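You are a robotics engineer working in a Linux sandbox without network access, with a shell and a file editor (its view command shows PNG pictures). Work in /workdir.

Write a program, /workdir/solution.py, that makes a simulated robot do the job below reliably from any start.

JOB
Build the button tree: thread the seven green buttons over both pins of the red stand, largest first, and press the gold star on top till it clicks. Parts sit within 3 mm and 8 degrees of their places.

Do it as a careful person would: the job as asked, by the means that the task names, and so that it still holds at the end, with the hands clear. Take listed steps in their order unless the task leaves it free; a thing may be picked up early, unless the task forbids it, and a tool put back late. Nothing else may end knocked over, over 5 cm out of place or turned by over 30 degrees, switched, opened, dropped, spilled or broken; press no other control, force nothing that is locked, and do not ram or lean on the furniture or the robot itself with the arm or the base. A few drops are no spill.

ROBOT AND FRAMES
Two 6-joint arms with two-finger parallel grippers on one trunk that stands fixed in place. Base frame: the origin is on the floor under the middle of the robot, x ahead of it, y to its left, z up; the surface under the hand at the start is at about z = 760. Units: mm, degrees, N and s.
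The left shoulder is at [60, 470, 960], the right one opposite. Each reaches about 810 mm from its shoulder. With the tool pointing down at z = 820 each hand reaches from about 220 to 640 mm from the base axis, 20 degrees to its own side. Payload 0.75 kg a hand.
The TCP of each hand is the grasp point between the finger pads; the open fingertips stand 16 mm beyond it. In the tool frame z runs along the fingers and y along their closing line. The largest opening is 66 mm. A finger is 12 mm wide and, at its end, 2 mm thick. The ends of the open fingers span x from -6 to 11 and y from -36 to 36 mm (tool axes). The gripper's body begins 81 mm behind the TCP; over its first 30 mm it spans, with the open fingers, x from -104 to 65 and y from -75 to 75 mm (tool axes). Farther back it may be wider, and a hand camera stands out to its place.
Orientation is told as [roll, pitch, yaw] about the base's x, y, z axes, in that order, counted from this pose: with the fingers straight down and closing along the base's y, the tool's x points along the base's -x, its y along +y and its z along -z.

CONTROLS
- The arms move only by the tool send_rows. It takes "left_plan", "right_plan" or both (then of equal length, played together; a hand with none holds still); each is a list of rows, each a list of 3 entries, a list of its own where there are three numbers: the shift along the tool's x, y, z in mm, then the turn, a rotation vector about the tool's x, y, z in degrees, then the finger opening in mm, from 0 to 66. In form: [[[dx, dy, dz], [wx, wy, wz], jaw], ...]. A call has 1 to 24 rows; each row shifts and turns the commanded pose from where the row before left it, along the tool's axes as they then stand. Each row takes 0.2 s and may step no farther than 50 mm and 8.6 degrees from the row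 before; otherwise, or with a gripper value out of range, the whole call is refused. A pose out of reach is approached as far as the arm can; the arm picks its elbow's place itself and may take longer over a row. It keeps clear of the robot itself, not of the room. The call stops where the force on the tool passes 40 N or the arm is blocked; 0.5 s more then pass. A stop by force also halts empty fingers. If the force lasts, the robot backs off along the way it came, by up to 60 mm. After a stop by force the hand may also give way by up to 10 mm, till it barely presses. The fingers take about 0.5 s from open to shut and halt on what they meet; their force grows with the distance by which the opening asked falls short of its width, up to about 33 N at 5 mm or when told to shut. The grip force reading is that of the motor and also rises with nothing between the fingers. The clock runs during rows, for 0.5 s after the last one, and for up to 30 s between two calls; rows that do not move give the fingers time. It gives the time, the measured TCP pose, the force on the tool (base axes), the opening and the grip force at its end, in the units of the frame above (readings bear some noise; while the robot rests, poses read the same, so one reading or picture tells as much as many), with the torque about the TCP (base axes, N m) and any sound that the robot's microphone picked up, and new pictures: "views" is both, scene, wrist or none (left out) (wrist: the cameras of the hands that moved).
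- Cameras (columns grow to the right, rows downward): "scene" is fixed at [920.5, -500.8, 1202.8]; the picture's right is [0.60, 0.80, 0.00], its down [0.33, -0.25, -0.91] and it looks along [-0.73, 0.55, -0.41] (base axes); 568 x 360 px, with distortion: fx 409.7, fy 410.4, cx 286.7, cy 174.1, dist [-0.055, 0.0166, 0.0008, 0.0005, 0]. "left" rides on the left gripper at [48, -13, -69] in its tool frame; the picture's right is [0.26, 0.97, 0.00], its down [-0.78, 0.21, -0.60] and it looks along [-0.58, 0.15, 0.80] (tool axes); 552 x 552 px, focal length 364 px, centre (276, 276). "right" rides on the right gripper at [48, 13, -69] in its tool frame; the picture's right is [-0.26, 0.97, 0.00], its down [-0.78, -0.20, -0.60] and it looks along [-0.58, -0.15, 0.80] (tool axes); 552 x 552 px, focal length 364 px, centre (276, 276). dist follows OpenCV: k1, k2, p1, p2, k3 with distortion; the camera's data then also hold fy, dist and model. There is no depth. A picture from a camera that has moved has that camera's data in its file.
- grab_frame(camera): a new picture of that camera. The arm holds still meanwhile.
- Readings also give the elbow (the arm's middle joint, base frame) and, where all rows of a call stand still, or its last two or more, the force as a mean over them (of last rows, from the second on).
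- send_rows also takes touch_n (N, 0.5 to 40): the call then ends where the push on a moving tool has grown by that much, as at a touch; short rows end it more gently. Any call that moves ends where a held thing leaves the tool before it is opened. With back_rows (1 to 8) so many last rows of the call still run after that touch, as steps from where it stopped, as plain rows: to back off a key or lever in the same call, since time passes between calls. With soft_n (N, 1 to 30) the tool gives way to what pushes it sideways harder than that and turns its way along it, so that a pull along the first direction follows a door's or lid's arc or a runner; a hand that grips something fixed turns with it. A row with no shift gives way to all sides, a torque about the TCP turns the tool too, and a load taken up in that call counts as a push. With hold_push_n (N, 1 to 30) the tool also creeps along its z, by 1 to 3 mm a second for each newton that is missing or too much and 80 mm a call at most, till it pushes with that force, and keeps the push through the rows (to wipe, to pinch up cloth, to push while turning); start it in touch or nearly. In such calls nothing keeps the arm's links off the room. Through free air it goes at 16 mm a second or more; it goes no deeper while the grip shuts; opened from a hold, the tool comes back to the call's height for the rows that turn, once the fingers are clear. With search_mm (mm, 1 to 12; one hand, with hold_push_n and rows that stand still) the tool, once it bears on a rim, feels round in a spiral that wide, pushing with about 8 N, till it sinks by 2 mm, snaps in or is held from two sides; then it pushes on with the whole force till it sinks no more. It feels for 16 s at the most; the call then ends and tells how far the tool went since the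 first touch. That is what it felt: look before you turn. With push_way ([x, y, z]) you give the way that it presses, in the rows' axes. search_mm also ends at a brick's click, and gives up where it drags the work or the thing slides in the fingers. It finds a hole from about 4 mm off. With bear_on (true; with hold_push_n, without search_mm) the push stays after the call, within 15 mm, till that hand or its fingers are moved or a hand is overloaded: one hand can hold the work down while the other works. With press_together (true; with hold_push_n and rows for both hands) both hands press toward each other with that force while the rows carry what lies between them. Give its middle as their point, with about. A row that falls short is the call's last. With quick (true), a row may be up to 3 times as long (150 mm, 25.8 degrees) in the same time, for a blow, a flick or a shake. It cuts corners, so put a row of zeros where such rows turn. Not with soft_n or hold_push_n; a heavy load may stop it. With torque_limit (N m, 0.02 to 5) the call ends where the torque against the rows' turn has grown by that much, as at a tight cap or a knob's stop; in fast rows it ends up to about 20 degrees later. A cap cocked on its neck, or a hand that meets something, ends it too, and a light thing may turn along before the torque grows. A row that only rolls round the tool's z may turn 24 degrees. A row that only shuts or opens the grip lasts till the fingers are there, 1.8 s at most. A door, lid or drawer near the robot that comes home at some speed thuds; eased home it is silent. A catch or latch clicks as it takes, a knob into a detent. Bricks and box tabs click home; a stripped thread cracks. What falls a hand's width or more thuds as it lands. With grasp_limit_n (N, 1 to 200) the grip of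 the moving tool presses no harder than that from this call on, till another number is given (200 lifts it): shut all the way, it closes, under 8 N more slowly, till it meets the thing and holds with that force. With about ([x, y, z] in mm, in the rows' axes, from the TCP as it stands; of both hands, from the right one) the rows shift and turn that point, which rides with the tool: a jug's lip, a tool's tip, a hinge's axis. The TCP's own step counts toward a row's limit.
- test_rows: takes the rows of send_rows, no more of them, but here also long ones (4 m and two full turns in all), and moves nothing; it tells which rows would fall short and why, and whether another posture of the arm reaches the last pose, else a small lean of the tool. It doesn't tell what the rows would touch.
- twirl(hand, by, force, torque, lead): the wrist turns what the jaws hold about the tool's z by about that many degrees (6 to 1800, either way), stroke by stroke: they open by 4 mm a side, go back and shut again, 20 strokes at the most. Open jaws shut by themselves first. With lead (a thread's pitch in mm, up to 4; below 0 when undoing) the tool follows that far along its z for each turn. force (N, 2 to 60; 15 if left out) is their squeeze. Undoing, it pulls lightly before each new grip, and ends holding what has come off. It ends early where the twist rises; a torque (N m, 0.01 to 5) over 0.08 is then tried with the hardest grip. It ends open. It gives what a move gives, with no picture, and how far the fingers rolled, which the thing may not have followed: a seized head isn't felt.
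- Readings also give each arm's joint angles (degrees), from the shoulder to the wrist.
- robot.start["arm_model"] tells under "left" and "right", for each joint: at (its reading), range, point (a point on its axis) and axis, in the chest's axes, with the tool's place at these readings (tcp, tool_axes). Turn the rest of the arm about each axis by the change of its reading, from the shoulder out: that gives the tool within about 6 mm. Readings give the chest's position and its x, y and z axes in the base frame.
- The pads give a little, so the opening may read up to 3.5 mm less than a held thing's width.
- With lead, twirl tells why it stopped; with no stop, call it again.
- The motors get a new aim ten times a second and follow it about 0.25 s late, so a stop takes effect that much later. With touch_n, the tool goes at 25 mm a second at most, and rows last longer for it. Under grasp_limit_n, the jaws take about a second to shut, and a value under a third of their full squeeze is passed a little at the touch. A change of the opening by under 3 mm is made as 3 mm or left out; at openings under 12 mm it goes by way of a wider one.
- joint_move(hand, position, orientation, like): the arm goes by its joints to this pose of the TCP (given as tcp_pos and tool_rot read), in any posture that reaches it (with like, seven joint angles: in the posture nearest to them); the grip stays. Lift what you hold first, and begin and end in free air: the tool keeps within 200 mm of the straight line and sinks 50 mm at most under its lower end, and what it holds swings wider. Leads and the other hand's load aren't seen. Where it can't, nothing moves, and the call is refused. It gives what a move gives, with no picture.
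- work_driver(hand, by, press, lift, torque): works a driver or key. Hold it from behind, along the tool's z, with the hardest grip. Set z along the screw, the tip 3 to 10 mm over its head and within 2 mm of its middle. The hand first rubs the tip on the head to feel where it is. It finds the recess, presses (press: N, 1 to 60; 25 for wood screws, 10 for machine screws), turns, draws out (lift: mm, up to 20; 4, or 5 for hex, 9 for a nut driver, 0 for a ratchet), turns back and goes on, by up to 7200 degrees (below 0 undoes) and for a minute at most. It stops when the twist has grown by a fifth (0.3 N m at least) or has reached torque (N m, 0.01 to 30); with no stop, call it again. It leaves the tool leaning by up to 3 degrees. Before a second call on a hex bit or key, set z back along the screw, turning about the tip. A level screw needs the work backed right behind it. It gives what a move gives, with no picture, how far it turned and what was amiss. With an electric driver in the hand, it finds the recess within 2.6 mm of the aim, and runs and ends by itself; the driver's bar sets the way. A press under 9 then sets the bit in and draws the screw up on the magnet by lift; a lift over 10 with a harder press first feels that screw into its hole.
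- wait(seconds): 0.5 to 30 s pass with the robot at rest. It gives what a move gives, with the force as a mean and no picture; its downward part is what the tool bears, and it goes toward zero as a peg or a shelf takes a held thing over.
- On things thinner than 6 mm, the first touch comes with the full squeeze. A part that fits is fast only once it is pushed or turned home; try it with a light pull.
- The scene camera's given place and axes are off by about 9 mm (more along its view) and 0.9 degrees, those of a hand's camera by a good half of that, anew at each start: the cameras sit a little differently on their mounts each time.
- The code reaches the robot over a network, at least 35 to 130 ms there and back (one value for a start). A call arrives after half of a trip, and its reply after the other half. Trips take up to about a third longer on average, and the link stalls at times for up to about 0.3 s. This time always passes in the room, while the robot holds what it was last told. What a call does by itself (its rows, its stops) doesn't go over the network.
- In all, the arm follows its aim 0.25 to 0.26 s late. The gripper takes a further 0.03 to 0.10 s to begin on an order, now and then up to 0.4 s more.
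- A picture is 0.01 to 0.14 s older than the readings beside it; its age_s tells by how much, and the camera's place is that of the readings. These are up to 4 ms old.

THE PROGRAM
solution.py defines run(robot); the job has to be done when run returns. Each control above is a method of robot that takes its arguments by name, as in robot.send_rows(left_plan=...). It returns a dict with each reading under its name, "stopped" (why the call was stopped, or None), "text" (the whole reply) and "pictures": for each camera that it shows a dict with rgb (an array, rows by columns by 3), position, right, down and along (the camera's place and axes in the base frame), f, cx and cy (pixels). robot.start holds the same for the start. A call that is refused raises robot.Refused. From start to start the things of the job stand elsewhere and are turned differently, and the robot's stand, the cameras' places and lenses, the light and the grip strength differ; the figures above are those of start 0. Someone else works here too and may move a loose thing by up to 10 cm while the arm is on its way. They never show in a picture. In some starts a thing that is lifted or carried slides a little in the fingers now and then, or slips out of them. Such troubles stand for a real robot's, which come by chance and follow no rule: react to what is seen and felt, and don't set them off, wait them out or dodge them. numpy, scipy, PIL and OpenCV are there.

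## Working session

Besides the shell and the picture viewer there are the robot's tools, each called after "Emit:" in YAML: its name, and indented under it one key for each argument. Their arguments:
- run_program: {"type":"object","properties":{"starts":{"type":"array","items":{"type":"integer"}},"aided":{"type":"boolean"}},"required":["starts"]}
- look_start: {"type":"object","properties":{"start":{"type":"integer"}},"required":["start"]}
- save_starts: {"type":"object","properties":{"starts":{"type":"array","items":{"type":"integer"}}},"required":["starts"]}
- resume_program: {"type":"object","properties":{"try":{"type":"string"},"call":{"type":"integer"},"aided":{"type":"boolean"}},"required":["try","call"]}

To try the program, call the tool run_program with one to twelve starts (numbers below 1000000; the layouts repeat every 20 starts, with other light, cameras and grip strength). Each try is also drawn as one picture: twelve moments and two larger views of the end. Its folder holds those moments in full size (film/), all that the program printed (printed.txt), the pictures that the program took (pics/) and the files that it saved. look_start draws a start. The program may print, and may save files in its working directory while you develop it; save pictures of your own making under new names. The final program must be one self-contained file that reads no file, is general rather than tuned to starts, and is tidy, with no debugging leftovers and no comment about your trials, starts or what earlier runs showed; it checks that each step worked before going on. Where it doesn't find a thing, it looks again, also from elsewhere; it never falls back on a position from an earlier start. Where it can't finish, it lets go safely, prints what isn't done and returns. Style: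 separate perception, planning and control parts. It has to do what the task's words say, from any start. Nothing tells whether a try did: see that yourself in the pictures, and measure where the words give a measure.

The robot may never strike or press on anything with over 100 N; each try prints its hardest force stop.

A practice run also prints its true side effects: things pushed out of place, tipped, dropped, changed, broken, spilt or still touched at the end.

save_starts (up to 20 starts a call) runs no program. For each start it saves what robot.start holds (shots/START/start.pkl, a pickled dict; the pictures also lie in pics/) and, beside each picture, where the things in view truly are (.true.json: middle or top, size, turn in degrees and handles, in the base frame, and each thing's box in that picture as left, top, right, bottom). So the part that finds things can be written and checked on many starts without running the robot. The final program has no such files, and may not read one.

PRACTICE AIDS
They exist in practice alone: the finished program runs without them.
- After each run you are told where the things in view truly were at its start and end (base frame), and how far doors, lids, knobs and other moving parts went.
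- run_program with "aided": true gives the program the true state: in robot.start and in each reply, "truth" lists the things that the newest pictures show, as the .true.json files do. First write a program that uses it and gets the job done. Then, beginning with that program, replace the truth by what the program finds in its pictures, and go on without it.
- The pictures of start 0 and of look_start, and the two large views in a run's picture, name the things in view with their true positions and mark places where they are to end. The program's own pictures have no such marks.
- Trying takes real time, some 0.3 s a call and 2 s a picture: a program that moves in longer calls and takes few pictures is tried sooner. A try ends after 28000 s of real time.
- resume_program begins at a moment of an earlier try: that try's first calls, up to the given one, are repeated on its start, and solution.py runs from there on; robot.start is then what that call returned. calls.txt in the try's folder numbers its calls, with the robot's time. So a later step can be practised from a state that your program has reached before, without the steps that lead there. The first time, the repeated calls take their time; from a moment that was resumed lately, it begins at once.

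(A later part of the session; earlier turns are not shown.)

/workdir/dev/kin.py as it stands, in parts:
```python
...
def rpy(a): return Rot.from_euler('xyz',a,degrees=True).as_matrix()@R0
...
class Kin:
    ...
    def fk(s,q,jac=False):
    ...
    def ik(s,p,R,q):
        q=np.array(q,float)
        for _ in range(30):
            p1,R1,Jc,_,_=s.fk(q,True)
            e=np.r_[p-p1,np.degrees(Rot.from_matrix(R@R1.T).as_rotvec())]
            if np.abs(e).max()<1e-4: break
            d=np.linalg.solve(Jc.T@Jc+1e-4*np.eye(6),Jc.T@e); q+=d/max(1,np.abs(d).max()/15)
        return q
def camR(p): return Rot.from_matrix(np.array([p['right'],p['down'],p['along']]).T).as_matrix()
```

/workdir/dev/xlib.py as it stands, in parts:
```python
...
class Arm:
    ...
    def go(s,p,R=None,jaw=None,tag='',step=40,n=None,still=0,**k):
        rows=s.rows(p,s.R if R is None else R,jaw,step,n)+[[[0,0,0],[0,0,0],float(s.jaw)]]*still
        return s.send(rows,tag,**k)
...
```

```bash
cd /workdir; (python3 dev/ba.py runs/004_start3 > dev/ba3.txt &  python3 dev/ba.py runs/004_start12 > dev/ba12.txt; wait) ; cat > dev/fit1.py <<'E'
import sys,pickle; sys.path.insert(0,'dev')
from kin import *
from scipy.optimize import least_squares
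np.set_printoptions(precision=2,suppress=True,linewidth=200)
for s in (0,3,12):
    run=f'runs/004_start{s}'
    log=pickle.load(open(run+'/log.pkl','rb')); ba=pickle.load(open(run+'/ba.pkl','rb')); st=pickle.load(open(f'shots/{s}/start.pkl','rb'))
    V=[e for e in log if e['side'] in e['reply']['pictures']]
    K={sd:Kin(st,sd) for sd in ('right','left')}
    D=[]
    for sd in K:
        rel=[]
        for i,e in enumerate(V):
            if e['side']!=sd: continue
            L=e['reply']; p=L['pictures'][sd]; R=rpy(L[sd+'_tool_rot']); t=np.array(L[sd+'_tcp_pos'])
            rel.append(np.r_[R.T@(p['position']-t),Rot.from_matrix(R.T@camR(p)).as_rotvec()])
            pf,Rf=K[sd].fk(np.array(L[sd+'_joint angles'])[J]); e['fkerr']=pf-t
        rel=np.array(rel); print(s,sd,'cam in tool sd',rel.std(0)[:3],np.degrees(rel.std(0)[3:]),'fk err',np.mean([e['fkerr'] for e in V if e['side']==sd],0),np.std([e['fkerr'] for e in V if e['side']==sd],0))
        cp=rel.mean(0)[:3]; cR=Rot.from_rotvec(rel.mean(0)[3:]).as_matrix()
        for i,e in enumerate(V):
            if e['side']!=sd or ba['cnt'][i]<45: continue
            L=e['reply']; p=L['pictures'][sd]; R=camR(p)@cR.T; t=p['position']-R@cp
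            q=K[sd].ik(t,R,np.array(L[sd+'_joint angles'])[J])
            pt,Rt,_,A,P=K[sd].fk(q,True)
            ms=[(0.5*(P[1]+P[2]),0.8,1),(0.5*(P[2]+P[4]),0.7,2),(pt-Rt[:,2]*120,0.9,5)]
            tau=np.array([sum(np.dot(A[j],np.cross(c-P[j],[0,0,-9.81e-3*m])) for c,m,k in ms if k>=j) for j in range(6)])
            tau[5]=np.dot(A[5],np.cross(-Rt[:,0]*50,[0,0,-9.81e-3*.2]))
            qc=K[sd].ik(e['cmd_p'],e['cmd_R'],q)
            D.append(dict(sd=sd,q=q,cp=cp,cR=cR,C=ba['C'][i],R=ba['R'][i],tau=tau,cnt=ba['cnt'][i],tag=e['tag'],F=np.array(L[sd+'_force'])))
    def res(x,flex,raw=False):
        G=Rot.from_rotvec(np.radians(x[:3])).as_matrix(); out=[]
        for d in D:
            o=7+(18 if d['sd']=='left' else 0); y=x[o:o+18]
            q=d['q']+y[:6]+flex*y[12:18]*d['tau']
            p,R=K[d['sd']].fk(q); c=p+R@(d['cp']+y[6:9]); Rc=R@Rot.from_rotvec(np.radians(y[9:12])).as_matrix()@d['cR']
            c0=np.array([400,0,900]); Cb=G@(d['C']-c0)*(1+x[6]/100)+c0+x[3:6]
            e=np.r_[c-Cb,np.degrees(Rot.from_matrix(Rc@(G@d['R']).T).as_rotvec())]
            out.append(e if raw else e*np.r_[[1]*3,[8]*3]*np.sqrt(min(d['cnt'],300)/100)/0.3)
        if raw: return np.array(out)
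        return np.r_[np.ravel(out),x[7:]/np.tile([3]*6+[5]*3+[1]*3+[1]*6,2)]
    for flex in (0,1):
        r=least_squares(res,np.zeros(43),args=(flex,),loss='soft_l1'); x=r.x; e=res(x,flex,True)
        print(' flex',flex,'rms',np.sqrt((e**2).mean(0)),'med',np.median(abs(e),0),'gauge',x[:7])
        for o in (7,25): print('    off',x[o:o+6],'cam',x[o+6:o+12],'flex',x[o+12:o+18])
    print('  mean tau',np.mean([d['tau'] for d in D if d['sd']=='right'],0))
    if s==0:
        for d,ee in zip(D,e):
            if d['tag']=='back' and d['sd']=='right': print(ee,d['F'])
E
python3 dev/fit1.py
```

```text
0 right cam in tool sd [0.53 0.35 0.22] [0.05 0.04 0.03] fk err [ 0.04 -0.05 -0.02] [0.24 0.27 0.3 ]
0 left cam in tool sd [0.13 0.23 0.17] [0.05 0.05 0.03] fk err [0.07 0.01 0.06] [0.27 0.22 0.35]
 flex 0 rms [0.25 0.36 0.69 0.1  0.13 0.04] med [0.14 0.18 0.19 0.02 0.02 0.02] gauge [ 0.7   0.68  0.   -1.28 -0.14  5.74 -4.43]
    off [-0.99 -0.32  0.09  3.24 -0.46  0.76] cam [-3.64 -5.69  0.09 -0.55 -0.28  0.19] flex [ 0. -0.  0. -0. -0. -0.]
    off [-0.22 -0.21 -0.03  0.27  0.36  1.33] cam [ 0.31  4.29  1.42  0.23  0.3  -0.25] flex [0. 0. 0. 0. 0. 0.]
 flex 1 rms [0.25 0.37 0.55 0.08 0.11 0.04] med [0.12 0.16 0.21 0.02 0.02 0.01] gauge [ 0.73  0.74  0.01 -1.37 -0.06  4.92 -4.52]
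    off [-0.99 -0.02 -2.68  3.27 -0.51  0.76] cam [-3.79 -5.64  0.56 -0.57 -0.26  0.19] flex [-0.   -0.04  0.76  0.16 -0.24 -0.35]
    off [-0.23 -0.22 -0.1   0.29  0.32  1.35] cam [ 0.27  4.3   1.73  0.24  0.3  -0.25] flex [-0.    0.01  0.03  0.03  0.1  -0.74]
  mean tau [0.   7.77 3.72 0.06 0.08 0.  ]
[ 0.06 -0.02 -0.14 -0.02 -0.02 -0.02] [10.9 11.9  0.4]
[-0.    0.06 -0.24 -0.01 -0.01 -0.  ] [2.6 2.7 1.6]
[-0.44  0.17 -0.16 -0.01  0.    0.  ] [-9.6 -9.4 -2.2]
[ 0.14  0.17  0.03 -0.01  0.02 -0.01] [-0.9 -1.   2.5]
[ 0.08 -0.08 -0.17  0.02  0.03 -0.02] [-9.8 -9.3 -2. ]
[ 0.12 -0.1  -0.02  0.    0.02  0.01] [-9.2 -9.5 -2.5]
[-0.13 -0.07  0.21 -0.01  0.03  0.02] [-9.4 -9.1 -2.2]
[ 0.09 -0.12  0.09  0.01  0.02  0.  ] [-9.7 -9.4 -2.7]
[-0.33 -0.21  0.24 -0.01 -0.01  0.05] [11.2 11.1  1.1]
[ 0.04  0.2  -0.16 -0.02 -0.    0.01] [-10.2  -8.7  -2.5]
[-0.11  0.17  0.01 -0.   -0.05  0.02] [11.2 11.9  0.2]
[ 0.16 -0.19  0.14 -0.   -0.02  0.  ] [11.6  9.7  0.6]
[ 0.05  0.2   0.17 -0.03 -0.   -0.  ] [-10.3  -9.   -2.6]
[ 0.11 -0.01  0.22 -0.04  0.08  0.02] [-10.5  -8.2  -2.2]
[ 0.02  0.   -0.1  -0.01 -0.02 -0.03] [10.3 10.1  0.5]
[-0.25 -0.14 -0.01  0.01 -0.01 -0.01] [11.6  9.9  0.7]
3 right cam in tool sd [0.62 0.58 0.25] [0.04 0.04 0.03] fk err [ 0.12  0.03 -0.01] [0.29 0.23 0.34]
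3 left cam in tool sd [0.23 0.15 0.17] [0.03 0.04 0.03] fk err [ 0.12  0.12 -0.01] [0.28 0.24 0.3 ]
 flex 0 rms [0.24 0.28 0.45 0.03 0.05 0.03] med [0.13 0.13 0.29 0.02 0.03 0.01] gauge [ 0.22 -1.15  1.43  1.73  1.91  1.37 -4.41]
    off [ 0.47 -0.13  0.2  -1.17 -0.26 -2.38] cam [-2.15 -5.03  6.45  0.25 -0.83 -0.11] flex [-0. -0.  0. -0. -0.  0.]
    off [ 0.03  0.4  -0.66 -0.59  1.35 -0.04] cam [-2.45  3.12  2.63 -0.23 -0.4  -0.06] flex [0. 0. 0. 0. 0. 0.]
 flex 1 rms [0.23 0.28 0.43 0.03 0.04 0.03] med [0.14 0.13 0.24 0.02 0.03 0.02] gauge [ 0.18 -1.16  1.45  1.71  1.47  1.51 -4.38]
    off [ 0.44 -0.37  1.37 -1.27 -0.3  -2.45] cam [-1.86 -4.92  7.01  0.25 -0.83 -0.11] flex [-0.    0.01 -0.29  0.56  0.58  0.4 ]
    off [ 0.05  0.64 -0.41 -0.6   1.34 -0.02] cam [-2.43  3.09  2.57 -0.22 -0.4  -0.07] flex [ 0.   -0.03 -0.09  0.09  0.21 -0.41]
  mean tau [0.   8.07 3.79 0.15 0.16 0.01]
12 right cam in tool sd [0.7  0.59 0.26] [0.05 0.07 0.03] fk err [-0.04  0.07 -0.04] [0.31 0.21 0.36]
12 left cam in tool sd [0.18 0.15 0.18] [0.05 0.06 0.03] fk err [ 0.03 -0.03  0.01] [0.23 0.27 0.35]
 flex 0 rms [0.54 0.65 3.94 0.68 0.64 0.07] med [0.15 0.19 0.23 0.03 0.03 0.02] gauge [ 2.45  0.73 -0.55 -0.78  4.31 -8.56  3.75]
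    off [-1.01 -0.55  0.84  3.66 -0.8   2.61] cam [ 1.36 -2.1   1.44 -0.07 -0.21  0.31] flex [-0. -0.  0. -0. -0.  0.]
    off [ 0.48  1.11 -1.45 -2.87  2.38  2.71] cam [ 3.48 -3.76 -2.23 -0.07 -0.55 -0.15] flex [0. 0. 0. 0. 0. 0.]
 flex 1 rms [0.59 0.57 3.41 0.54 0.49 0.1 ] med [0.22 0.14 0.42 0.02 0.03 0.02] gauge [ 2.93  0.18 -0.45  1.97  5.62 -6.29  4.17]
    off [-1.07 -0.5  -7.21  3.55 -0.97  2.59] cam [ 1.17 -1.85  2.56 -0.07 -0.25  0.3 ] flex [-0.   -0.06  2.13 -0.17 -1.6  -0.34]
    off [ 0.51 -0.01 18.35 -3.58  2.51  2.63] cam [ 3.79 -3.72 -2.91 -0.1  -0.51 -0.15] flex [ 0.    0.16 -5.33 -0.09  2.66 -1.38]
  mean tau [0.   7.78 3.78 0.18 0.15 0.  ]
```

```bash
cd /workdir; python3 -c "import matplotlib; print(matplotlib.__version__)"; cat > dev/a2.py <<'E'
import sys,pickle; sys.path.insert(0,'dev')
from kin import *
np.set_printoptions(precision=2,suppress=True,linewidth=200,floatmode='fixed')
log=pickle.load(open('runs/003_start0/log.pkl','rb')); st=pickle.load(open('shots/0/start.pkl','rb'))
K=Kin(st,'right'); q0=None
for e in log[:64]:
    L=e['reply']; qr=np.array(L['right_joint angles'])[J]
    q=K.ik(np.array(L['right_tcp_pos']),rpy(L['right_tool_rot']),qr); qc=K.ik(e['cmd_p'],e['cmd_R'],q)
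    if q0 is None: q0=qc
    print(e['tag'][4:],'cmd',qc-q0,'act',q-q0,'lag',qc-q)
E
python3 dev/a2.py
```

```text
 cmd [0.00 0.00 0.00 0.00 0.00 0.00] act [-0.02 -0.62  0.87  0.23  0.10 -0.02] lag [ 0.02  0.62 -0.87 -0.23 -0.10  0.02]
l cmd [ 0.00  0.00 -0.00 -0.00  0.00  0.00] act [-0.03 -0.57  0.78  0.22 -0.01 -0.02] lag [ 0.03  0.57 -0.78 -0.22  0.01  0.02]
l cmd [-0.00  0.00 -0.00  0.00  0.00 -0.00] act [-0.04 -0.48  0.57  0.22  0.11 -0.03] lag [ 0.04  0.48 -0.57 -0.22 -0.11  0.03]
l cmd [-0.00  0.00 -0.00  0.00  0.00 -0.00] act [-0.04 -0.46  0.54  0.22  0.12 -0.04] lag [ 0.04  0.46 -0.54 -0.22 -0.12  0.04]
0+1 cmd [-0.13  0.26 -0.44 -0.00  0.18 -0.13] act [-0.01 -0.21  0.18  0.15  0.16 -0.11] lag [-0.11  0.48 -0.63 -0.15  0.01 -0.02]
0+1 cmd [-0.25  0.53 -0.89 -0.00  0.36 -0.25] act [-0.04 -0.01 -0.06  0.21  0.13 -0.23] lag [-0.22  0.54 -0.83 -0.21  0.23 -0.02]
0+1 cmd [-0.38  0.80 -1.34 -0.00  0.54 -0.38] act [-0.05  0.46 -1.00  0.21  0.60 -0.24] lag [-0.32  0.34 -0.34 -0.21 -0.06 -0.13]
0+1 cmd [-0.50  1.07 -1.80 -0.00  0.73 -0.50] act [-0.30  0.88 -1.55  0.21  0.74 -0.49] lag [-0.20  0.19 -0.25 -0.21 -0.01 -0.01]
0+1 cmd [-0.62  1.34 -2.27 -0.00  0.92 -0.62] act [-0.32  1.12 -2.02  0.22  1.11 -0.51] lag [-0.30  0.22 -0.24 -0.22 -0.18 -0.12]
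0-1 cmd [-0.50  1.07 -1.80 -0.00  0.73 -0.50] act [-0.32  1.03 -1.86  0.21  0.90 -0.51] lag [-0.18  0.04  0.06 -0.21 -0.17  0.01]
0-1 cmd [-0.38  0.80 -1.34 -0.00  0.54 -0.38] act [-0.33  1.03 -1.84  0.21  0.74 -0.52] lag [-0.05 -0.23  0.50 -0.21 -0.19  0.14]
0-1 cmd [-0.25  0.53 -0.89 -0.00  0.36 -0.25] act [-0.33  1.07 -1.70  0.21  0.70 -0.52] lag [ 0.08 -0.54  0.81 -0.21 -0.34  0.27]
0-1 cmd [-0.13  0.26 -0.44 -0.00  0.18 -0.13] act [-0.32  1.05 -1.12  0.22  0.42 -0.51] lag [ 0.19 -0.79  0.68 -0.22 -0.24  0.38]
0-1 cmd [ 0.00 -0.00  0.00  0.00 -0.00  0.00] act [-0.30  1.14 -1.05  0.23  0.40 -0.50] lag [ 0.30 -1.14  1.05 -0.23 -0.40  0.50]
0-1 cmd [ 0.13 -0.26  0.44  0.00 -0.18  0.13] act [-0.28  1.11 -0.51  0.17  0.24 -0.47] lag [ 0.40 -1.37  0.94 -0.17 -0.42  0.60]
0-1 cmd [ 0.25 -0.52  0.87  0.00 -0.35  0.25] act [-0.16  0.76  0.28  0.24 -0.13 -0.36] lag [ 0.41 -1.28  0.59 -0.24 -0.22  0.61]
0-1 cmd [ 0.38 -0.78  1.30  0.00 -0.52  0.38] act [-0.07  0.60  0.50  0.25 -0.19 -0.27] lag [ 0.45 -1.38  0.79 -0.25 -0.33  0.65]
0-1 cmd [ 0.51 -1.03  1.72  0.00 -0.69  0.51] act [ 0.09  0.40  0.74  0.25 -0.24 -0.10] lag [ 0.41 -1.43  0.98 -0.25 -0.45  0.61]
0-1 cmd [ 0.64 -1.28  2.14  0.00 -0.86  0.64] act [ 0.18  0.05  1.51  0.25 -0.65 -0.02] lag [ 0.45 -1.33  0.63 -0.25 -0.21  0.65]
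0+1 cmd [ 0.51 -1.03  1.72  0.00 -0.69  0.51] act [ 0.21  0.03  1.48  0.25 -0.60  0.01] lag [ 0.30 -1.06  0.24 -0.25 -0.09  0.50]
0+1 cmd [ 0.38 -0.78  1.30  0.00 -0.52  0.38] act [ 0.21  0.02  1.09  0.25 -0.21  0.02] lag [ 0.17 -0.80  0.20 -0.25 -0.31  0.36]
0+1 cmd [ 0.25 -0.52  0.87  0.00 -0.35  0.25] act [ 0.24 -0.03  1.15  0.18 -0.28  0.04] lag [ 0.01 -0.48 -0.28 -0.18 -0.07  0.21]
0+1 cmd [ 0.13 -0.26  0.44  0.00 -0.18  0.13] act [ 0.22  0.04  0.58  0.23 -0.14  0.03] lag [-0.10 -0.30 -0.15 -0.23 -0.04  0.10]
0+1 cmd [ 0.00  0.00 -0.00 -0.00  0.00 -0.00] act [ 0.23  0.05 -0.04  0.22  0.20  0.04] lag [-0.23 -0.05  0.04 -0.22 -0.20 -0.04]
1+1 cmd [ 0.12  0.29 -0.48  0.00  0.19  0.12] act [ 0.22  0.30 -0.67  0.22  0.44  0.03] lag [-0.11 -0.01  0.19 -0.22 -0.24  0.08]
1+1 cmd [ 0.23  0.58 -0.97  0.00  0.39  0.23] act [ 0.22  0.37 -0.76  0.22  0.45  0.03] lag [ 0.01  0.21 -0.21 -0.22 -0.05  0.20]
1+1 cmd [ 0.34  0.87 -1.46  0.00  0.59  0.35] act [ 0.19  0.69 -1.41  0.22  0.78  0.00] lag [ 0.15  0.18 -0.05 -0.21 -0.19  0.34]
1+1 cmd [ 0.46  1.16 -1.96  0.00  0.80  0.46] act [ 0.22  0.91 -1.67  0.22  0.82  0.03] lag [ 0.24  0.25 -0.29 -0.21 -0.02  0.43]
1+1 cmd [ 0.57  1.46 -2.47  0.00  1.00  0.57] act [ 0.21  1.30 -2.21  0.22  1.11  0.03] lag [ 0.36  0.16 -0.26 -0.22 -0.11  0.55]
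1-1 cmd [ 0.46  1.16 -1.96  0.00  0.80  0.46] act [ 0.21  1.30 -2.21  0.22  1.11  0.03] lag [ 0.25 -0.13  0.25 -0.22 -0.31  0.43]
1-1 cmd [ 0.34  0.87 -1.46  0.00  0.59  0.35] act [ 0.23  1.20 -1.90  0.22  0.77  0.04] lag [ 0.11 -0.33  0.44 -0.22 -0.17  0.30]
1-1 cmd [ 0.23  0.58 -0.97  0.00  0.39  0.23] act [ 0.25  1.23 -1.62  0.22  0.59  0.06] lag [-0.02 -0.66  0.65 -0.22 -0.20  0.17]
1-1 cmd [ 0.12  0.29 -0.48  0.00  0.19  0.12] act [ 0.23  1.24 -1.18  0.23  0.42  0.04] lag [-0.11 -0.96  0.69 -0.23 -0.22  0.08]
1-1 cmd [-0.00 -0.00  0.00 -0.00 -0.00 -0.00] act [ 0.24  1.20 -0.86  0.17  0.36  0.05] lag [-0.24 -1.20  0.86 -0.17 -0.36 -0.05]
1-1 cmd [-0.12 -0.28  0.48 -0.00 -0.19 -0.12] act [ 0.17  1.00 -0.05  0.18  0.03 -0.03] lag [-0.28 -1.28  0.52 -0.18 -0.22 -0.08]
1-1 cmd [-0.23 -0.57  0.95 -0.00 -0.38 -0.23] act [ 0.12  0.66  0.47  0.25 -0.22 -0.08] lag [-0.35 -1.22  0.48 -0.25 -0.16 -0.16]
1-1 cmd [-0.35 -0.84  1.41 -0.00 -0.57 -0.35] act [-0.09  0.44  0.78  0.25 -0.31 -0.29] lag [-0.26 -1.28  0.63 -0.25 -0.26 -0.06]
1-1 cmd [-0.47 -1.12  1.87 -0.00 -0.75 -0.47] act [-0.17  0.12  1.27  0.24 -0.48 -0.37] lag [-0.29 -1.24  0.60 -0.24 -0.27 -0.09]
1-1 cmd [-0.58 -1.39  2.32 -0.00 -0.93 -0.59] act [-0.27 -0.26  1.93  0.24 -0.76 -0.47] lag [-0.31 -1.14  0.40 -0.24 -0.17 -0.11]
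1+1 cmd [-0.47 -1.12  1.87 -0.00 -0.75 -0.47] act [-0.28 -0.23  1.87  0.17 -0.65 -0.48] lag [-0.19 -0.89  0.00 -0.17 -0.10  0.01]
1+1 cmd [-0.35 -0.84  1.41 -0.00 -0.57 -0.35] act [-0.28 -0.23  1.83  0.17 -0.61 -0.48] lag [-0.07 -0.61 -0.42 -0.17  0.04  0.13]
1+1 cmd [-0.23 -0.57  0.95 -0.00 -0.38 -0.23] act [-0.30 -0.32  1.44  0.23 -0.49 -0.50] lag [ 0.07 -0.24 -0.49 -0.23  0.11  0.27]
1+1 cmd [-0.12 -0.28  0.48 -0.00 -0.19 -0.12] act [-0.31 -0.19  0.83  0.23 -0.16 -0.50] lag [ 0.19 -0.10 -0.35 -0.23 -0.04  0.39]
1+1 cmd [-0.00  0.00 -0.00  0.00  0.00  0.00] act [-0.29 -0.24  0.50  0.22 -0.05 -0.48] lag [ 0.29  0.24 -0.50 -0.22  0.05  0.48]
2+1 cmd [-0.00  0.01 -0.31  0.00  0.30  0.00] act [-0.27 -0.26  0.23  0.22  0.24 -0.46] lag [ 0.27  0.28 -0.54 -0.22  0.06  0.46]
2+1 cmd [-0.00  0.03 -0.63  0.00  0.60  0.00] act [-0.30 -0.19 -0.19  0.22  0.59 -0.49] lag [ 0.30  0.22 -0.43 -0.22  0.00  0.49]
2+1 cmd [-0.00  0.05 -0.95  0.00  0.90  0.00] act [-0.28 -0.08 -0.94  0.21  1.08 -0.46] lag [ 0.28  0.13 -0.01 -0.21 -0.19  0.46]
2+1 cmd [-0.00  0.07 -1.27  0.00  1.20  0.00] act [-0.30 -0.02 -1.06  0.29  1.35 -0.48] lag [ 0.30  0.09 -0.21 -0.29 -0.16  0.48]
2+1 cmd [-0.00  0.10 -1.60  0.00  1.50  0.00] act [-0.27 -0.02 -1.37  0.22  1.59 -0.45] lag [ 0.27  0.11 -0.23 -0.22 -0.09  0.45]
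2-1 cmd [-0.00  0.07 -1.27  0.00  1.20  0.00] act [-0.30  0.03 -1.44  0.29  1.55 -0.48] lag [ 0.30  0.04  0.17 -0.29 -0.35  0.48]
2-1 cmd [-0.00  0.05 -0.95  0.00  0.90  0.00] act [-0.26 -0.02 -1.28  0.20  1.09 -0.45] lag [ 0.26  0.07  0.34 -0.20 -0.19  0.45]
2-1 cmd [ 0.00  0.03 -0.63  0.00  0.60  0.00] act [-0.25 -0.03 -1.09  0.20  0.76 -0.44] lag [ 0.25  0.06  0.46 -0.20 -0.17  0.44]
2-1 cmd [ 0.00  0.01 -0.31  0.00  0.30  0.00] act [-0.27 -0.01 -1.07  0.27  0.65 -0.46] lag [ 0.27  0.03  0.76 -0.27 -0.35  0.46]
2-1 cmd [ 0.00 -0.00  0.00 -0.00 -0.00 -0.00] act [-0.28 -0.02 -0.88  0.26  0.32 -0.47] lag [ 0.28  0.02  0.88 -0.26 -0.32  0.47]
2-1 cmd [ 0.00 -0.01  0.31 -0.00 -0.30 -0.00] act [-0.26  0.07 -0.48  0.27  0.12 -0.45] lag [ 0.26 -0.08  0.79 -0.27 -0.41  0.45]
2-1 cmd [ 0.00 -0.02  0.61 -0.00 -0.59 -0.00] act [-0.25 -0.00  0.03  0.27 -0.31 -0.44] lag [ 0.25 -0.02  0.59 -0.27 -0.27  0.44]
2-1 cmd [ 0.00 -0.03  0.91 -0.00 -0.88 -0.00] act [-0.23 -0.02  0.18  0.20 -0.53 -0.42] lag [ 0.23 -0.02  0.73 -0.20 -0.36  0.42]
2-1 cmd [ 0.00 -0.04  1.21 -0.00 -1.17 -0.00] act [-0.22  0.02  0.50  0.20 -0.88 -0.42] lag [ 0.22 -0.06  0.71 -0.20 -0.29  0.42]
2-1 cmd [ 0.00 -0.04  1.51 -0.00 -1.46 -0.00] act [-0.23 -0.04  0.77  0.20 -1.09 -0.43] lag [ 0.23 -0.01  0.74 -0.20 -0.37  0.43]
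2+1 cmd [ 0.00 -0.04  1.21 -0.00 -1.17 -0.00] act [-0.23  0.04  0.90  0.21 -0.88 -0.43] lag [ 0.23 -0.08  0.31 -0.21 -0.29  0.43]
2+1 cmd [-0.00 -0.03  0.91 -0.00 -0.88 -0.00] act [-0.27  0.07  0.88  0.29 -0.68 -0.46] lag [ 0.27 -0.10  0.03 -0.29 -0.21  0.46]
2+1 cmd [-0.00 -0.02  0.61 -0.00 -0.59 -0.00] act [-0.20  0.05  0.68  0.22 -0.38 -0.39] lag [ 0.20 -0.07 -0.07 -0.22 -0.20  0.39]
2+1 cmd [-0.00 -0.01  0.31 -0.00 -0.30 -0.00] act [-0.21  0.06  0.34  0.22 -0.05 -0.41] lag [ 0.21 -0.07 -0.03 -0.22 -0.24  0.41]
2+1 cmd [-0.00  0.00 -0.00  0.00  0.00 -0.00] act [-0.21  0.07  0.22  0.22  0.07 -0.51] lag [ 0.21 -0.07 -0.22 -0.22 -0.07  0.51]Traceback (most recent call last):
  File "<string>", line 1, in <module>
    import matplotlib; print(matplotlib.__version__)
    ^^^^^^^^^^^^^^^^^
ModuleNotFoundError: No module named 'matplotlib'
```

```bash
cd /workdir; cat > solution.py <<'E'
import sys,os,io,contextlib
sys.path.insert(0,'/workdir/dev')
from xlib import *
from kin import Kin,J
def run(robot):
  with contextlib.redirect_stdout(io.StringIO()):
    log=[]
    T={t['name']:t for t in robot.start['truth']}
    S=np.array(T['tree stand']['centre']); S[2]=915
    side,sg=('right',-1) if S[1]<=0 else ('left',1)
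    A=Arm(robot,side,log); B=Arm(robot,'left' if sg<0 else 'right',log)
    B.go([330,-sg*380,1050],rpy([0,0,0]),tag='park')
    K=Kin(robot.start,side)
    R=Rot.from_euler('z',-sg*30,degrees=True).as_matrix()@rpy([0,-25,0])
    A.go(S+[-30,0,70],R,tag='pre',still=2)
    qc=K.ik(A.p,A.R,np.array(A.last[side+'_joint angles'])[J])
    for j,(big,st) in enumerate([(1,.06),(2,.1),(2,.1),(1.2,.1),(1,.1),(2,.2)]):
        for d in [big]+[st]*6+[-st]*int(2*big/st*0.55)+[st]*int(2*big/st*0.45):
            qc[j]+=d; p,R=K.fk(qc); A.go(p,R,tag=f'j{j}',still=1); log[-1]['qc']=qc.copy()
    pickle.dump(log,open('log.pkl','wb'))
E
cat > dev/a3.py <<'E'
import sys,pickle; sys.path.insert(0,'dev')
from kin import *
np.set_printoptions(precision=2,suppress=True,linewidth=250,floatmode='fixed')
run=sys.argv[1]; s=run.split('start')[1]
log=pickle.load(open(run+'/log.pkl','rb')); st=pickle.load(open(f'shots/{s}/start.pkl','rb'))
log=[e for e in log if 'qc' in e]; sd=log[0]['side']; K=Kin(st,sd)
def est(L):
    qr=np.array(L[sd+'_joint angles'])[J]; p,R,Jc,_,_=K.fk(qr,True)
    e=np.r_[np.array(L[sd+'_tcp_pos'])-p,np.degrees(Rot.from_matrix(rpy(L[sd+'_tool_rot'])@R.T).as_rotvec())]
    W=np.r_[[1/.1]*3,[1/.04]*3]; A=np.vstack([Jc*W[:,None],np.eye(6)/.035]); x,res,_,_=np.linalg.lstsq(A,np.r_[e*W,np.zeros(6)],rcond=None)
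    return qr+x,res[0],Jc
print(log[0]['qc'])
for j in range(6):
    E=[e for e in log if e['tag']==f'j{j}']; o=[est(e['reply']) for e in E]; q=np.array([a[0] for a in o]); qc=np.array([e['qc'] for e in E])
    tau=np.array([(a[2][:3,j]*180/np.pi/1000)@e['reply'][sd+'_force']+a[2][3:,j]@e['reply'][sd+'_ft_torque'] for a,e in zip(o,E)])
    print('J',j,'chi2',np.mean([a[1] for a in o]).round(1),'others sd',q.std(0))
    print(' dq ',' '.join(f'{int(round(v*100)):4d}' for v in q[:,j]-q[0,j])); print(' lag',' '.join(f'{int(round(v*100)):4d}' for v in qc[:,j]-q[:,j])); print(' k,b',np.polyfit(qc[:,j]-q[:,j],tau,1))
E
```

```text
(no output)
```

Emit:
run_program:
  starts: [0,12]
  aided: true

```text
start 0: the program ran to its end; ended at 215 s after 220 calls; force stops 0; side effects: none; picture: runs/005_start0/film.png
truly, at the start (base frame, mm): jumbo button middle [423.0, 32.0, 774.0], turned -89.0 degrees; jumbo button middle [544.0, -188.0, 771.0], turned 97.0 degrees; jumbo button middle [350.0, -37.0, 774.0], turned 111.0 degrees; jumbo button middle [375.0, -306.0, 774.0], turned -64.0 degrees; jumbo button middle [392.0, 180.0, 774.0], turned -129.0 degrees; jumbo button middle [533.0, -34.0, 773.0], turned 106.0 degrees; jumbo button middle [342.0, -95.0, 774.0], turned -166.0 degrees; star topper middle [350.0, -178.0, 779.0], turned -154.0 degrees; tree stand middle [465.0, -100.0, 842.0], turned -90.0 degrees; button tree board middle [425.0, -100.0, 769.0], turned -90.0 degrees
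truly, at the end (base frame, mm): jumbo button middle [423.0, 32.0, 774.0], turned -89.0 degrees; jumbo button middle [544.0, -188.0, 771.0], turned 97.0 degrees; jumbo button middle [350.0, -37.0, 774.0], turned 111.0 degrees; jumbo button middle [375.0, -306.0, 774.0], turned -64.0 degrees; jumbo button middle [392.0, 180.0, 774.0], turned -129.0 degrees; jumbo button middle [533.0, -34.0, 773.0], turned 106.0 degrees; jumbo button middle [342.0, -95.0, 774.0], turned -166.0 degrees; star topper middle [350.0, -178.0, 779.0], turned -154.0 degrees; tree stand middle [465.0, -100.0, 842.0], turned -90.0 degrees; button tree board middle [425.0, -100.0, 769.0], turned -90.0 degrees; paper top hat middle [681.0, -99.0, 764.0], turned -3.0 degrees; white card scrap middle [695.0, -99.0, 762.0], its own corners [[665.0, -36.0, 762.0], [660.0, -163.0, 762.0], [733.0, -162.0, 762.0], [731.0, -35.0, 762.0]], 100% lying open; foam square sheet middle [639.0, 80.0, 763.0], turned -73.0 degrees; clear tape runner cap middle [728.0, 19.0, 768.0], turned 46.0 degrees; grid mat middle [752.0, -100.0, 761.0], turned -90.0 degrees; large snowman button middle [793.0, -25.0, 764.0], turned -154.0 degrees

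start 12: the program ran to its end; ended at 231 s after 220 calls; force stops 0; side effects: none; picture: runs/005_start12/film.png
truly, at the start (base frame, mm): jumbo button middle [363.0, -235.0, 772.0], turned 22.0 degrees; jumbo button middle [425.0, 228.0, 774.0], turned -115.0 degrees; jumbo button middle [439.0, 140.0, 774.0], turned 40.0 degrees; jumbo button middle [361.0, -21.0, 771.0], turned -124.0 degrees; jumbo button middle [383.0, -118.0, 774.0], turned 113.0 degrees; jumbo button middle [445.0, -4.0, 774.0], turned -130.0 degrees; jumbo button middle [362.0, 201.0, 770.0], turned -92.0 degrees; star topper middle [434.0, -179.0, 779.0], turned -136.0 degrees; tree stand middle [515.0, 50.0, 842.0], turned -90.0 degrees; button tree board middle [475.0, 50.0, 769.0], turned -90.0 degrees
truly, at the end (base frame, mm): jumbo button middle [363.0, -235.0, 772.0], turned 22.0 degrees; jumbo button middle [425.0, 228.0, 774.0], turned -115.0 degrees; jumbo button middle [439.0, 140.0, 774.0], turned 40.0 degrees; jumbo button middle [361.0, -21.0, 771.0], turned -124.0 degrees; jumbo button middle [383.0, -118.0, 774.0], turned 113.0 degrees; jumbo button middle [445.0, -4.0, 774.0], turned -130.0 degrees; jumbo button middle [362.0, 201.0, 770.0], turned -92.0 degrees; star topper middle [434.0, -179.0, 779.0], turned -136.0 degrees; tree stand middle [515.0, 50.0, 842.0], turned -90.0 degrees; button tree board middle [475.0, 50.0, 769.0], turned -90.0 degrees; paper top hat middle [731.0, 52.0, 764.0], turned -3.0 degrees; white card scrap middle [745.0, 51.0, 762.0], its own corners [[715.0, 115.0, 762.0], [710.0, -13.0, 762.0], [783.0, -12.0, 762.0], [781.0, 115.0, 762.0]], 100% lying open; foam square sheet middle [689.0, 230.0, 763.0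], turned -73.0 degrees; clear tape runner cap middle [778.0, 169.0, 768.0], turned 46.0 degrees; grid mat middle [802.0, 50.0, 761.0], turned -90.0 degrees; large snowman button middle [843.0, 125.0, 764.0], turned -154.0 degrees
```

```bash
cd /workdir; for r in runs/005_start0 runs/005_start12; do python3 dev/a3.py $r; done
```

```text
[48.35 18.50 82.97 -8.85 54.92 20.89]
J 0 chi2 4.4 others sd [0.14 0.06 0.19 0.14 0.22 0.03]
 dq     0   15   16   35   36   36   37   38   39   38   39   41   41   42   41   41   41   41   41   40   40   38   28   28   15   14   13   12   12   10    9    9   11   12   11   11   11   12   17   22
 lag   47   39   43   30   36   41   47   39   32   27   21   12    6   -1   -6  -12  -18  -24  -29  -35  -40  -44  -41  -46  -39  -33  -25  -19  -13   -5    2    8   13   17   24   30   36   41   43   43
 k,b [-0.58  0.03]
J 1 chi2 3.5 others sd [0.10 0.56 0.16 0.15 0.25 0.07]
 dq     0   10   11   39   47   48   87   89   92   91   91   92   90   90   89   89   88   85   73   71   57   56   50   39   33   15   12  -28  -41  -43  -43  -46  -48  -48  -51  -50  -50  -51  -50  -49  -49  -46  -46  -28  -28  -24   -6
 lag   59   59   68   50   53   62   32   20    8   -2  -12  -22  -30  -41  -49  -60  -69  -75  -73  -82  -78  -87  -91  -90  -94  -85  -92  -63  -59  -48  -37  -25  -13   -3   10   19   30   40   49   59   69   76   86   77   87   94   85
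 k,b [-1.36  0.08]
J 2 chi2 5.3 others sd [0.02 0.06 0.53 0.15 0.19 0.11]
 dq     0   22   41   55   56   74  107  107  106  102   92   89   88   84   82   71   61   59   52   51   49   48   24   -5   -6   -7  -36  -38  -81  -86  -82  -76  -31  -29  -13  -14  -13   -7    1    4    7   45   45   46   52   65   66
 lag    9   -3  -12  -16   -7  -15  -38  -49  -57  -64  -63  -70  -80  -86  -93  -92  -92 -101 -103 -113 -120 -129 -115  -96 -106 -114  -95 -104  -71  -55  -49  -45  -80  -72  -78  -67  -58  -54  -52  -46  -38  -67  -57  -48  -43  -47  -38
 k,b [-3.23 -1.68]
J 3 chi2 5.4 others sd [0.01 0.02 0.04 0.30 0.19 0.15]
 dq     0    0   59   59   59   59   61   60   60   60   60   61   51   46   45   45   22   13  -17  -17  -19  -21  -21   -9   42   42   42   42   42   42
 lag   16   26  -22  -12   -2    7   15    6   -4  -14  -24  -34  -35  -39  -48  -58  -46  -47  -26  -36  -24  -12   -2   -5  -45  -35  -25  -15   -5    5
 k,b [-0.36 -0.10]
J 4 chi2 5.5 others sd [0.02 0.02 0.04 0.08 0.33 0.02]
 dq     0   39   39   39   89   89   88   83   83   83   89   42   42   42   43   43   -2   -8   -9  -19   32   33   33   33   29   80   80
 lag   23   -6    4   14  -25  -15   -5   -9  -19  -30  -45   -9  -19  -28  -39  -49  -15  -19   -7   12  -28  -20   -9    1   14  -27  -17
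 k,b [-2.33 -0.38]
J 5 chi2 5.6 others sd [0.01 0.03 0.08 0.10 0.28 0.55]
 dq     0    0  102  104  130  130  130  130  130  133  133  131  131   32   30   19   20   10   10    3    2    4   13   13   61   68   82
 lag   51   71  -12    6    1   21   41   20    0  -23  -43  -60  -80   -1  -19  -29  -49  -59  -39  -12    8   27   37   57   29   42   49
 k,b [-0.25  0.01]
[48.03 33.82 58.07 -7.88 64.32 18.91]
J 0 chi2 3.9 others sd [0.14 0.11 0.10 0.13 0.07 0.14]
 dq     0    1   10   32   35   36   36   39   40   41   40   40   39   39   39   38   37   36   36   35   34   31   28   11    9    9    7    7    7    7    6    7    8   10   11   11   11   10   11   21
 lag   45   50   47   31   34   39   45   36   29   22   17   11    6    0   -6  -11  -15  -21  -27  -32  -37  -40  -42  -31  -36  -29  -22  -16  -10   -4    3    8   13   17   22   28   34   41   47   42
 k,b [-0.74 -0.17]
J 1 chi2 4.6 others sd [0.09 0.30 0.18 0.09 0.24 0.05]
 dq     0    0    2    5   20   21   29   35   39   39   39   39   44   44   44   39   46   45   44   43   43   37   33   31   31    6    2    2  -20  -25  -28  -31  -34  -34  -35  -34  -33  -35  -34  -29  -27  -28  -26   -6    3    4    4
 lag    6   16   24   31   26   35   37   21    7   -4  -13  -23  -38  -48  -58  -64  -81  -89  -98 -107 -117 -121 -127 -135 -145 -130 -136 -146 -134 -119 -107  -93  -81  -70  -59  -50  -41  -29  -20  -15   -7    4   12    2    3   12   21
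 k,b [-0.72 -0.06]
J 2 chi2 4.2 others sd [0.01 0.09 0.72 0.08 0.25 0.01]
 dq     0   12   14   40   51  132  131  131  131  130  100   79   67   22   22   22    7   -2  -50  -58  -53  -51  -56  -59  -58  -61  -90  -97 -151 -148 -122  -88  -87  -41  -44  -42  -43  -49  -51  -51  -52  -11   -8   -9   -9    1   -1
 lag   67   65   73   57   56  -15   -4  -14  -24  -33  -13   -2    0   35   25   15   20   19   57   55   40   28   23   16    5   -2   17   14   58   65   49   25   34   -2   11   19   30   46   58   68   79   48   55   66   76   76   88
 k,b [-2.92  1.64]
J 3 chi2 4.7 others sd [0.02 0.03 0.19 0.36 0.20 0.01]
 dq     0    0   -3    6    6    5   55   56   27   26   27   27   26  -12  -11  -11  -11  -26  -75  -75  -76  -76  -78  -23  -23  -23  -23  -16  -17   17
 lag  -42  -32  -19  -18   -8    2  -37  -48  -30  -38  -50  -60  -68  -40  -51  -61  -71  -67  -27  -37  -26  -16   -4  -49  -39  -30  -19  -16   -5  -29
 k,b [-0.11 -0.01]
J 4 chi2 5.1 others sd [0.02 0.02 0.09 0.10 0.31 0.01]
 dq     0    0   56   56   56   67   67   67   78   83   56   56   61   62   32   33   -7   -7   -8  -10   -7    5   16   45   45   45   75
 lag   -5    5  -41  -31  -21  -22  -12  -22  -43  -58  -41  -51  -66  -77  -57  -68  -37  -47  -37  -25  -18  -20  -21  -40  -30  -20  -40
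 k,b [-3.37 -1.17]
J 5 chi2 3.9 others sd [0.01 0.02 0.10 0.07 0.12 0.47]
 dq     0    0    0   39   50   88   87   87   88   88   88   51   42   42   43   43  -42  -42  -42  -42  -38  -38  -19   -9   -9   -9   59
 lag   20   40   60   41   50   33   53   33   13   -8  -28  -11  -21  -41  -62  -82  -18  -38  -18    2   18   38   39   49   69   89   41
 k,b [-0.21  0.02]
```

```bash
cd /workdir; cat >> dev/a3.py <<'E'
for j in map(int,sys.argv[2:]):
    E=[e for e in log if e['tag']==f'j{j}']; o=[est(e['reply']) for e in E]; q=np.array([a[0] for a in o]); qc=np.array([e['qc'] for e in E])
    for e,a in zip(E,o):
        L=e['reply']; tau=(a[2][:3].T*180/np.pi/1000)@L[sd+'_force']+a[2][3:].T@L[sd+'_ft_torque']
        print(f"{e['qc'][j]-qc[0,j]:5.2f}",a[0]-q[0],'dcmd',e['cmd_p']-E[0]['cmd_p'],'dp',np.array(L[sd+'_tcp_pos'])-E[0]['reply'][sd+'_tcp_pos'],'tau',tau)
E
python3 dev/a3.py runs/005_start0 3 4 | tail -57
```

```text
 0.00 [0.00 0.00 0.00 0.00 0.00 0.00] dcmd [0.00 0.00 0.00] dp [0.00 0.00 0.00] tau [-0.13 -1.38 -2.11 -0.22 -0.89  0.00]
 0.10 [ 0.01  0.01  0.01  0.00 -0.00  0.00] dcmd [-0.22  0.18 -0.04] dp [-0.10  0.00 -0.20] tau [-0.14 -0.93 -1.86 -0.19 -0.88 -0.02]
 0.20 [ 0.04 -0.01  0.03  0.59  0.40 -0.01] dcmd [-0.44  0.36 -0.07] dp [-2.50  0.10 -0.80] tau [-0.27  0.14  0.73 -0.09  0.46 -0.00]
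 0.30 [ 0.04 -0.01  0.03  0.59  0.40 -0.01] dcmd [-0.66  0.54 -0.11] dp [-2.50  0.10 -0.80] tau [-0.31  0.17  0.67 -0.07  0.39  0.03]
 0.40 [ 0.04 -0.01  0.03  0.59  0.40 -0.01] dcmd [-0.87  0.72 -0.14] dp [-2.50  0.10 -0.80] tau [0.20 0.07 0.88 0.14 0.56 0.06]
 0.50 [ 0.04 -0.00  0.02  0.59  0.39 -0.00] dcmd [-1.09  0.90 -0.18] dp [-2.50  0.20 -0.80] tau [-0.24 -0.36  0.20 -0.11  0.24  0.00]
 0.60 [ 0.04  0.01  0.02  0.61  0.51 -0.01] dcmd [-1.31  1.08 -0.21] dp [-2.70 -0.10 -1.00] tau [-0.48  0.58  1.75 -0.07  0.96  0.03]
 0.50 [ 0.05 -0.00  0.02  0.60  0.49 -0.01] dcmd [-1.09  0.90 -0.18] dp [-2.70  0.00 -0.90] tau [-0.55 -0.41  0.44 -0.17  0.56 -0.01]
 0.40 [ 0.05  0.01  0.02  0.60  0.48 -0.01] dcmd [-0.87  0.72 -0.14] dp [-2.70  0.00 -1.00] tau [-0.41 -0.49  0.61 -0.13  0.72 -0.01]
 0.30 [ 0.05  0.01  0.01  0.60  0.48 -0.00] dcmd [-0.66  0.54 -0.11] dp [-2.70  0.10 -1.00] tau [-0.44 -0.44  0.53 -0.15  0.65  0.01]
 0.20 [ 0.06  0.02  0.01  0.60  0.48 -0.00] dcmd [-0.44  0.36 -0.07] dp [-2.70  0.20 -1.00] tau [0.08 0.72 1.62 0.11 0.83 0.04]
 0.10 [ 0.06  0.04 -0.03  0.61  0.51 -0.00] dcmd [-0.22  0.18 -0.04] dp [-2.70  0.20 -1.00] tau [0.22 0.28 1.32 0.14 0.79 0.05]
 0.00 [ 0.04  0.04 -0.05  0.51  0.50 -0.13] dcmd [0.00 0.00 0.00] dp [-2.30  0.00 -0.90] tau [-0.20  0.58  1.07  0.16  0.63  0.16]
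-0.10 [ 0.06  0.04 -0.05  0.46  0.50 -0.11] dcmd [ 0.22 -0.18  0.04] dp [-2.30  0.00 -0.90] tau [-0.06 -0.36  0.50  0.13  0.55  0.13]
-0.20 [ 0.03  0.05 -0.07  0.45  0.30 -0.17] dcmd [ 0.44 -0.36  0.07] dp [-1.60  0.50 -0.60] tau [-0.35 -0.45 -0.45  0.08 -0.09  0.18]
-0.30 [ 0.03  0.06 -0.07  0.45  0.30 -0.17] dcmd [ 0.66 -0.54  0.11] dp [-1.60  0.50 -0.70] tau [ 0.26 -0.66 -0.52  0.25 -0.12  0.17]
-0.40 [ 0.02  0.04  0.01  0.22  0.26 -0.39] dcmd [ 0.87 -0.72  0.15] dp [-1.20 -0.20 -0.90] tau [-0.08 -0.54 -0.46 -0.06 -0.04 -0.04]
-0.50 [ 0.04  0.05  0.01  0.13  0.27 -0.37] dcmd [ 1.09 -0.89  0.19] dp [-1.10 -0.20 -0.90] tau [ 0.04 -0.45 -0.50 -0.01 -0.12 -0.05]
-0.60 [ 0.02  0.05 -0.00 -0.17  0.26 -0.37] dcmd [ 1.31 -1.07  0.23] dp [-0.30 -0.80 -0.70] tau [-0.52 -0.38 -0.54 -0.20 -0.15 -0.06]
-0.70 [ 0.02  0.05  0.00 -0.17  0.26 -0.37] dcmd [ 1.53 -1.25  0.27] dp [-0.30 -0.80 -0.80] tau [-0.07 -0.01 -0.29 -0.07 -0.14 -0.06]
-0.60 [ 0.03  0.06  0.02 -0.19  0.09 -0.41] dcmd [ 1.31 -1.07  0.23] dp [ 0.00 -0.40 -0.70] tau [-0.24 -0.98 -1.41 -0.19 -0.57 -0.08]
-0.50 [ 0.04  0.06  0.04 -0.21  0.09 -0.34] dcmd [ 1.09 -0.89  0.19] dp [-0.10 -0.50 -0.80] tau [-0.13 -1.08 -1.40 -0.16 -0.52 -0.05]
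-0.40 [ 0.04  0.06  0.04 -0.21  0.09 -0.34] dcmd [ 0.87 -0.72  0.15] dp [-0.10 -0.50 -0.90] tau [-0.12 -0.91 -1.21 -0.13 -0.44 -0.06]
-0.30 [ 0.05  0.06  0.05 -0.09  0.08 -0.23] dcmd [ 0.66 -0.54  0.11] dp [-0.50 -0.30 -1.00] tau [ 0.03 -0.30 -0.47 -0.08 -0.18 -0.03]
-0.20 [ 0.04  0.05  0.06  0.42  0.10 -0.24] dcmd [ 0.44 -0.36  0.07] dp [-1.60  0.50 -1.10] tau [ 0.23  0.05 -0.04  0.09 -0.08  0.08]
-0.10 [ 0.04  0.05  0.06  0.42  0.10 -0.24] dcmd [ 0.22 -0.18  0.04] dp [-1.60  0.50 -1.10] tau [ 0.21 -0.42 -0.39  0.08 -0.12  0.09]
-0.00 [ 0.04  0.05  0.07  0.42  0.10 -0.24] dcmd [ 0.00 -0.00  0.00] dp [-1.60  0.40 -1.20] tau [-0.15 -0.52 -0.60 -0.07 -0.19  0.05]
 0.10 [ 0.04  0.05  0.07  0.42  0.10 -0.24] dcmd [-0.22  0.18 -0.04] dp [-1.60  0.40 -1.20] tau [ 0.26 -0.39 -0.46  0.05 -0.17  0.01]
 0.20 [ 0.05  0.03  0.10  0.42 -0.03 -0.19] dcmd [-0.44  0.36 -0.07] dp [-1.50  0.80 -1.10] tau [-0.10 -1.04 -1.24 -0.16 -0.42 -0.03]
 0.30 [ 0.05  0.03  0.12  0.42 -0.02 -0.19] dcmd [-0.66  0.54 -0.11] dp [-1.60  0.70 -1.20] tau [ 0.36 -0.23 -1.28 -0.02 -0.83 -0.06]
 0.00 [0.00 0.00 0.00 0.00 0.00 0.00] dcmd [0.00 0.00 0.00] dp [0.00 0.00 0.00] tau [-0.00 -0.77 -1.12 -0.16 -0.56 -0.04]
 0.10 [ 0.01  0.03 -0.03 -0.01  0.39  0.01] dcmd [-0.20 -0.26 -0.11] dp [-0.70 -0.80 -0.50] tau [-0.00  0.12  0.64 -0.09  0.34 -0.09]
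 0.20 [ 0.02  0.03 -0.04 -0.01  0.39  0.01] dcmd [-0.40 -0.53 -0.21] dp [-0.70 -0.70 -0.50] tau [-0.12 -0.24  0.55 -0.10  0.40 -0.07]
 0.30 [ 0.03  0.03 -0.03 -0.02  0.39 -0.02] dcmd [-0.60 -0.79 -0.32] dp [-0.80 -0.70 -0.50] tau [-0.02 -0.67 -1.47 -0.19 -0.85 -0.07]
 0.40 [ 0.02 -0.01 -0.03  0.01  0.89  0.00] dcmd [-0.80 -1.06 -0.43] dp [-1.80 -2.10 -0.70] tau [ 0.22  0.14  0.64  0.02  0.37 -0.06]
 0.50 [ 0.02 -0.01 -0.03  0.01  0.89  0.00] dcmd [-1.00 -1.32 -0.53] dp [-1.80 -2.10 -0.70] tau [-0.27 -0.26  0.27 -0.19  0.28 -0.09]
 0.60 [ 0.03  0.00 -0.02  0.01  0.88  0.01] dcmd [-1.20 -1.59 -0.64] dp [-1.90 -2.00 -0.80] tau [-0.13 -0.16 -0.46 -0.12 -0.23 -0.05]
 0.50 [ 0.04 -0.01  0.01 -0.01  0.83  0.02] dcmd [-1.00 -1.32 -0.53] dp [-1.90 -2.00 -0.80] tau [ 0.01  0.31  0.06 -0.06 -0.03 -0.07]
 0.40 [ 0.04 -0.01  0.01 -0.01  0.83  0.02] dcmd [-0.80 -1.06 -0.43] dp [-1.90 -2.00 -0.80] tau [-0.42 -0.21 -0.43 -0.21 -0.17 -0.01]
 0.30 [ 0.05  0.01 -0.01 -0.02  0.83 -0.02] dcmd [-0.60 -0.79 -0.32] dp [-1.90 -2.00 -0.80] tau [-0.62  0.15  1.06 -0.24  0.72 -0.07]
 0.20 [ 0.06  0.03 -0.05 -0.01  0.89 -0.02] dcmd [-0.40 -0.53 -0.21] dp [-1.90 -1.90 -0.80] tau [-0.04  0.54  1.27 -0.01  0.69 -0.07]
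 0.10 [ 0.07  0.02 -0.03 -0.03  0.42 -0.01] dcmd [-0.20 -0.26 -0.11] dp [-1.10 -0.70 -0.30] tau [ 0.07 -0.90 -1.96 -0.19 -0.99 -0.09]
 0.00 [ 0.06  0.02 -0.02  0.03  0.42 -0.03] dcmd [0.00 0.00 0.00] dp [-1.20 -0.70 -0.40] tau [ 0.40 -0.68 -1.61 -0.08 -0.82 -0.10]
-0.10 [ 0.06  0.01 -0.01  0.06  0.42 -0.03] dcmd [0.20 0.26 0.11] dp [-1.30 -0.70 -0.40] tau [ 0.27  0.17 -0.18 -0.04 -0.18 -0.10]
-0.20 [ 0.06  0.01 -0.02  0.03  0.43 -0.02] dcmd [0.40 0.53 0.22] dp [-1.30 -0.70 -0.40] tau [-0.33  0.50  1.41 -0.18  0.75 -0.13]
-0.30 [ 0.06  0.00 -0.02  0.08  0.43  0.01] dcmd [0.60 0.79 0.33] dp [-1.40 -0.60 -0.30] tau [ 0.22  0.13  1.00  0.02  0.58 -0.07]
-0.40 [ 0.09  0.05 -0.05  0.10 -0.02  0.01] dcmd [0.80 1.06 0.44] dp [-0.60  1.00 -0.10] tau [-0.23 -0.43 -1.27 -0.22 -0.66 -0.04]
-0.50 [ 0.08  0.05 -0.03  0.10 -0.08  0.01] dcmd [1.00 1.32 0.55] dp [-0.50  1.00 -0.10] tau [ 0.57 -0.50 -0.99  0.03 -0.44 -0.06]
-0.40 [ 0.08  0.03 -0.01  0.10 -0.09  0.01] dcmd [0.80 1.06 0.44] dp [-0.50  1.00 -0.20] tau [ 0.12 -0.86 -1.35 -0.11 -0.56 -0.08]
-0.30 [ 0.09  0.01  0.08  0.10 -0.19  0.02] dcmd [0.60 0.79 0.33] dp [-0.60  1.00 -0.40] tau [ 0.12 -0.76 -2.46 -0.11 -1.38 -0.01]
-0.20 [ 0.06  0.01  0.08  0.18  0.32 -0.01] dcmd [0.40 0.53 0.22] dp [-1.60 -0.40 -1.00] tau [-0.04 -0.13  0.76 -0.04  0.51 -0.03]
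-0.10 [ 0.06  0.03  0.06  0.18  0.33 -0.01] dcmd [0.20 0.26 0.11] dp [-1.60 -0.40 -0.90] tau [-0.17  0.52  1.28 -0.01  0.67  0.00]
 0.00 [ 0.07  0.05  0.02  0.17  0.33 -0.01] dcmd [0.00 0.00 0.00] dp [-1.60 -0.30 -0.90] tau [-0.20  0.29  1.03 -0.02  0.57  0.02]
 0.10 [ 0.07  0.05  0.02  0.17  0.33 -0.01] dcmd [-0.20 -0.26 -0.11] dp [-1.60 -0.30 -0.90] tau [-0.11  0.01 -0.27 -0.07 -0.14 -0.00]
 0.20 [ 0.07  0.04  0.04  0.17  0.29 -0.01] dcmd [-0.40 -0.53 -0.21] dp [-1.50 -0.20 -0.90] tau [ 0.46 -0.51 -1.86 -0.01 -1.04 -0.03]
 0.30 [0.06 0.02 0.03 0.20 0.80 0.02] dcmd [-0.60 -0.79 -0.32] dp [-2.50 -1.50 -1.20] tau [0.09 0.60 1.29 0.09 0.62 0.00]
 0.40 [0.06 0.02 0.03 0.20 0.80 0.02] dcmd [-0.80 -1.06 -0.43] dp [-2.50 -1.50 -1.20] tau [-0.24 -0.61 -0.54 -0.15 -0.11 -0.00]
```

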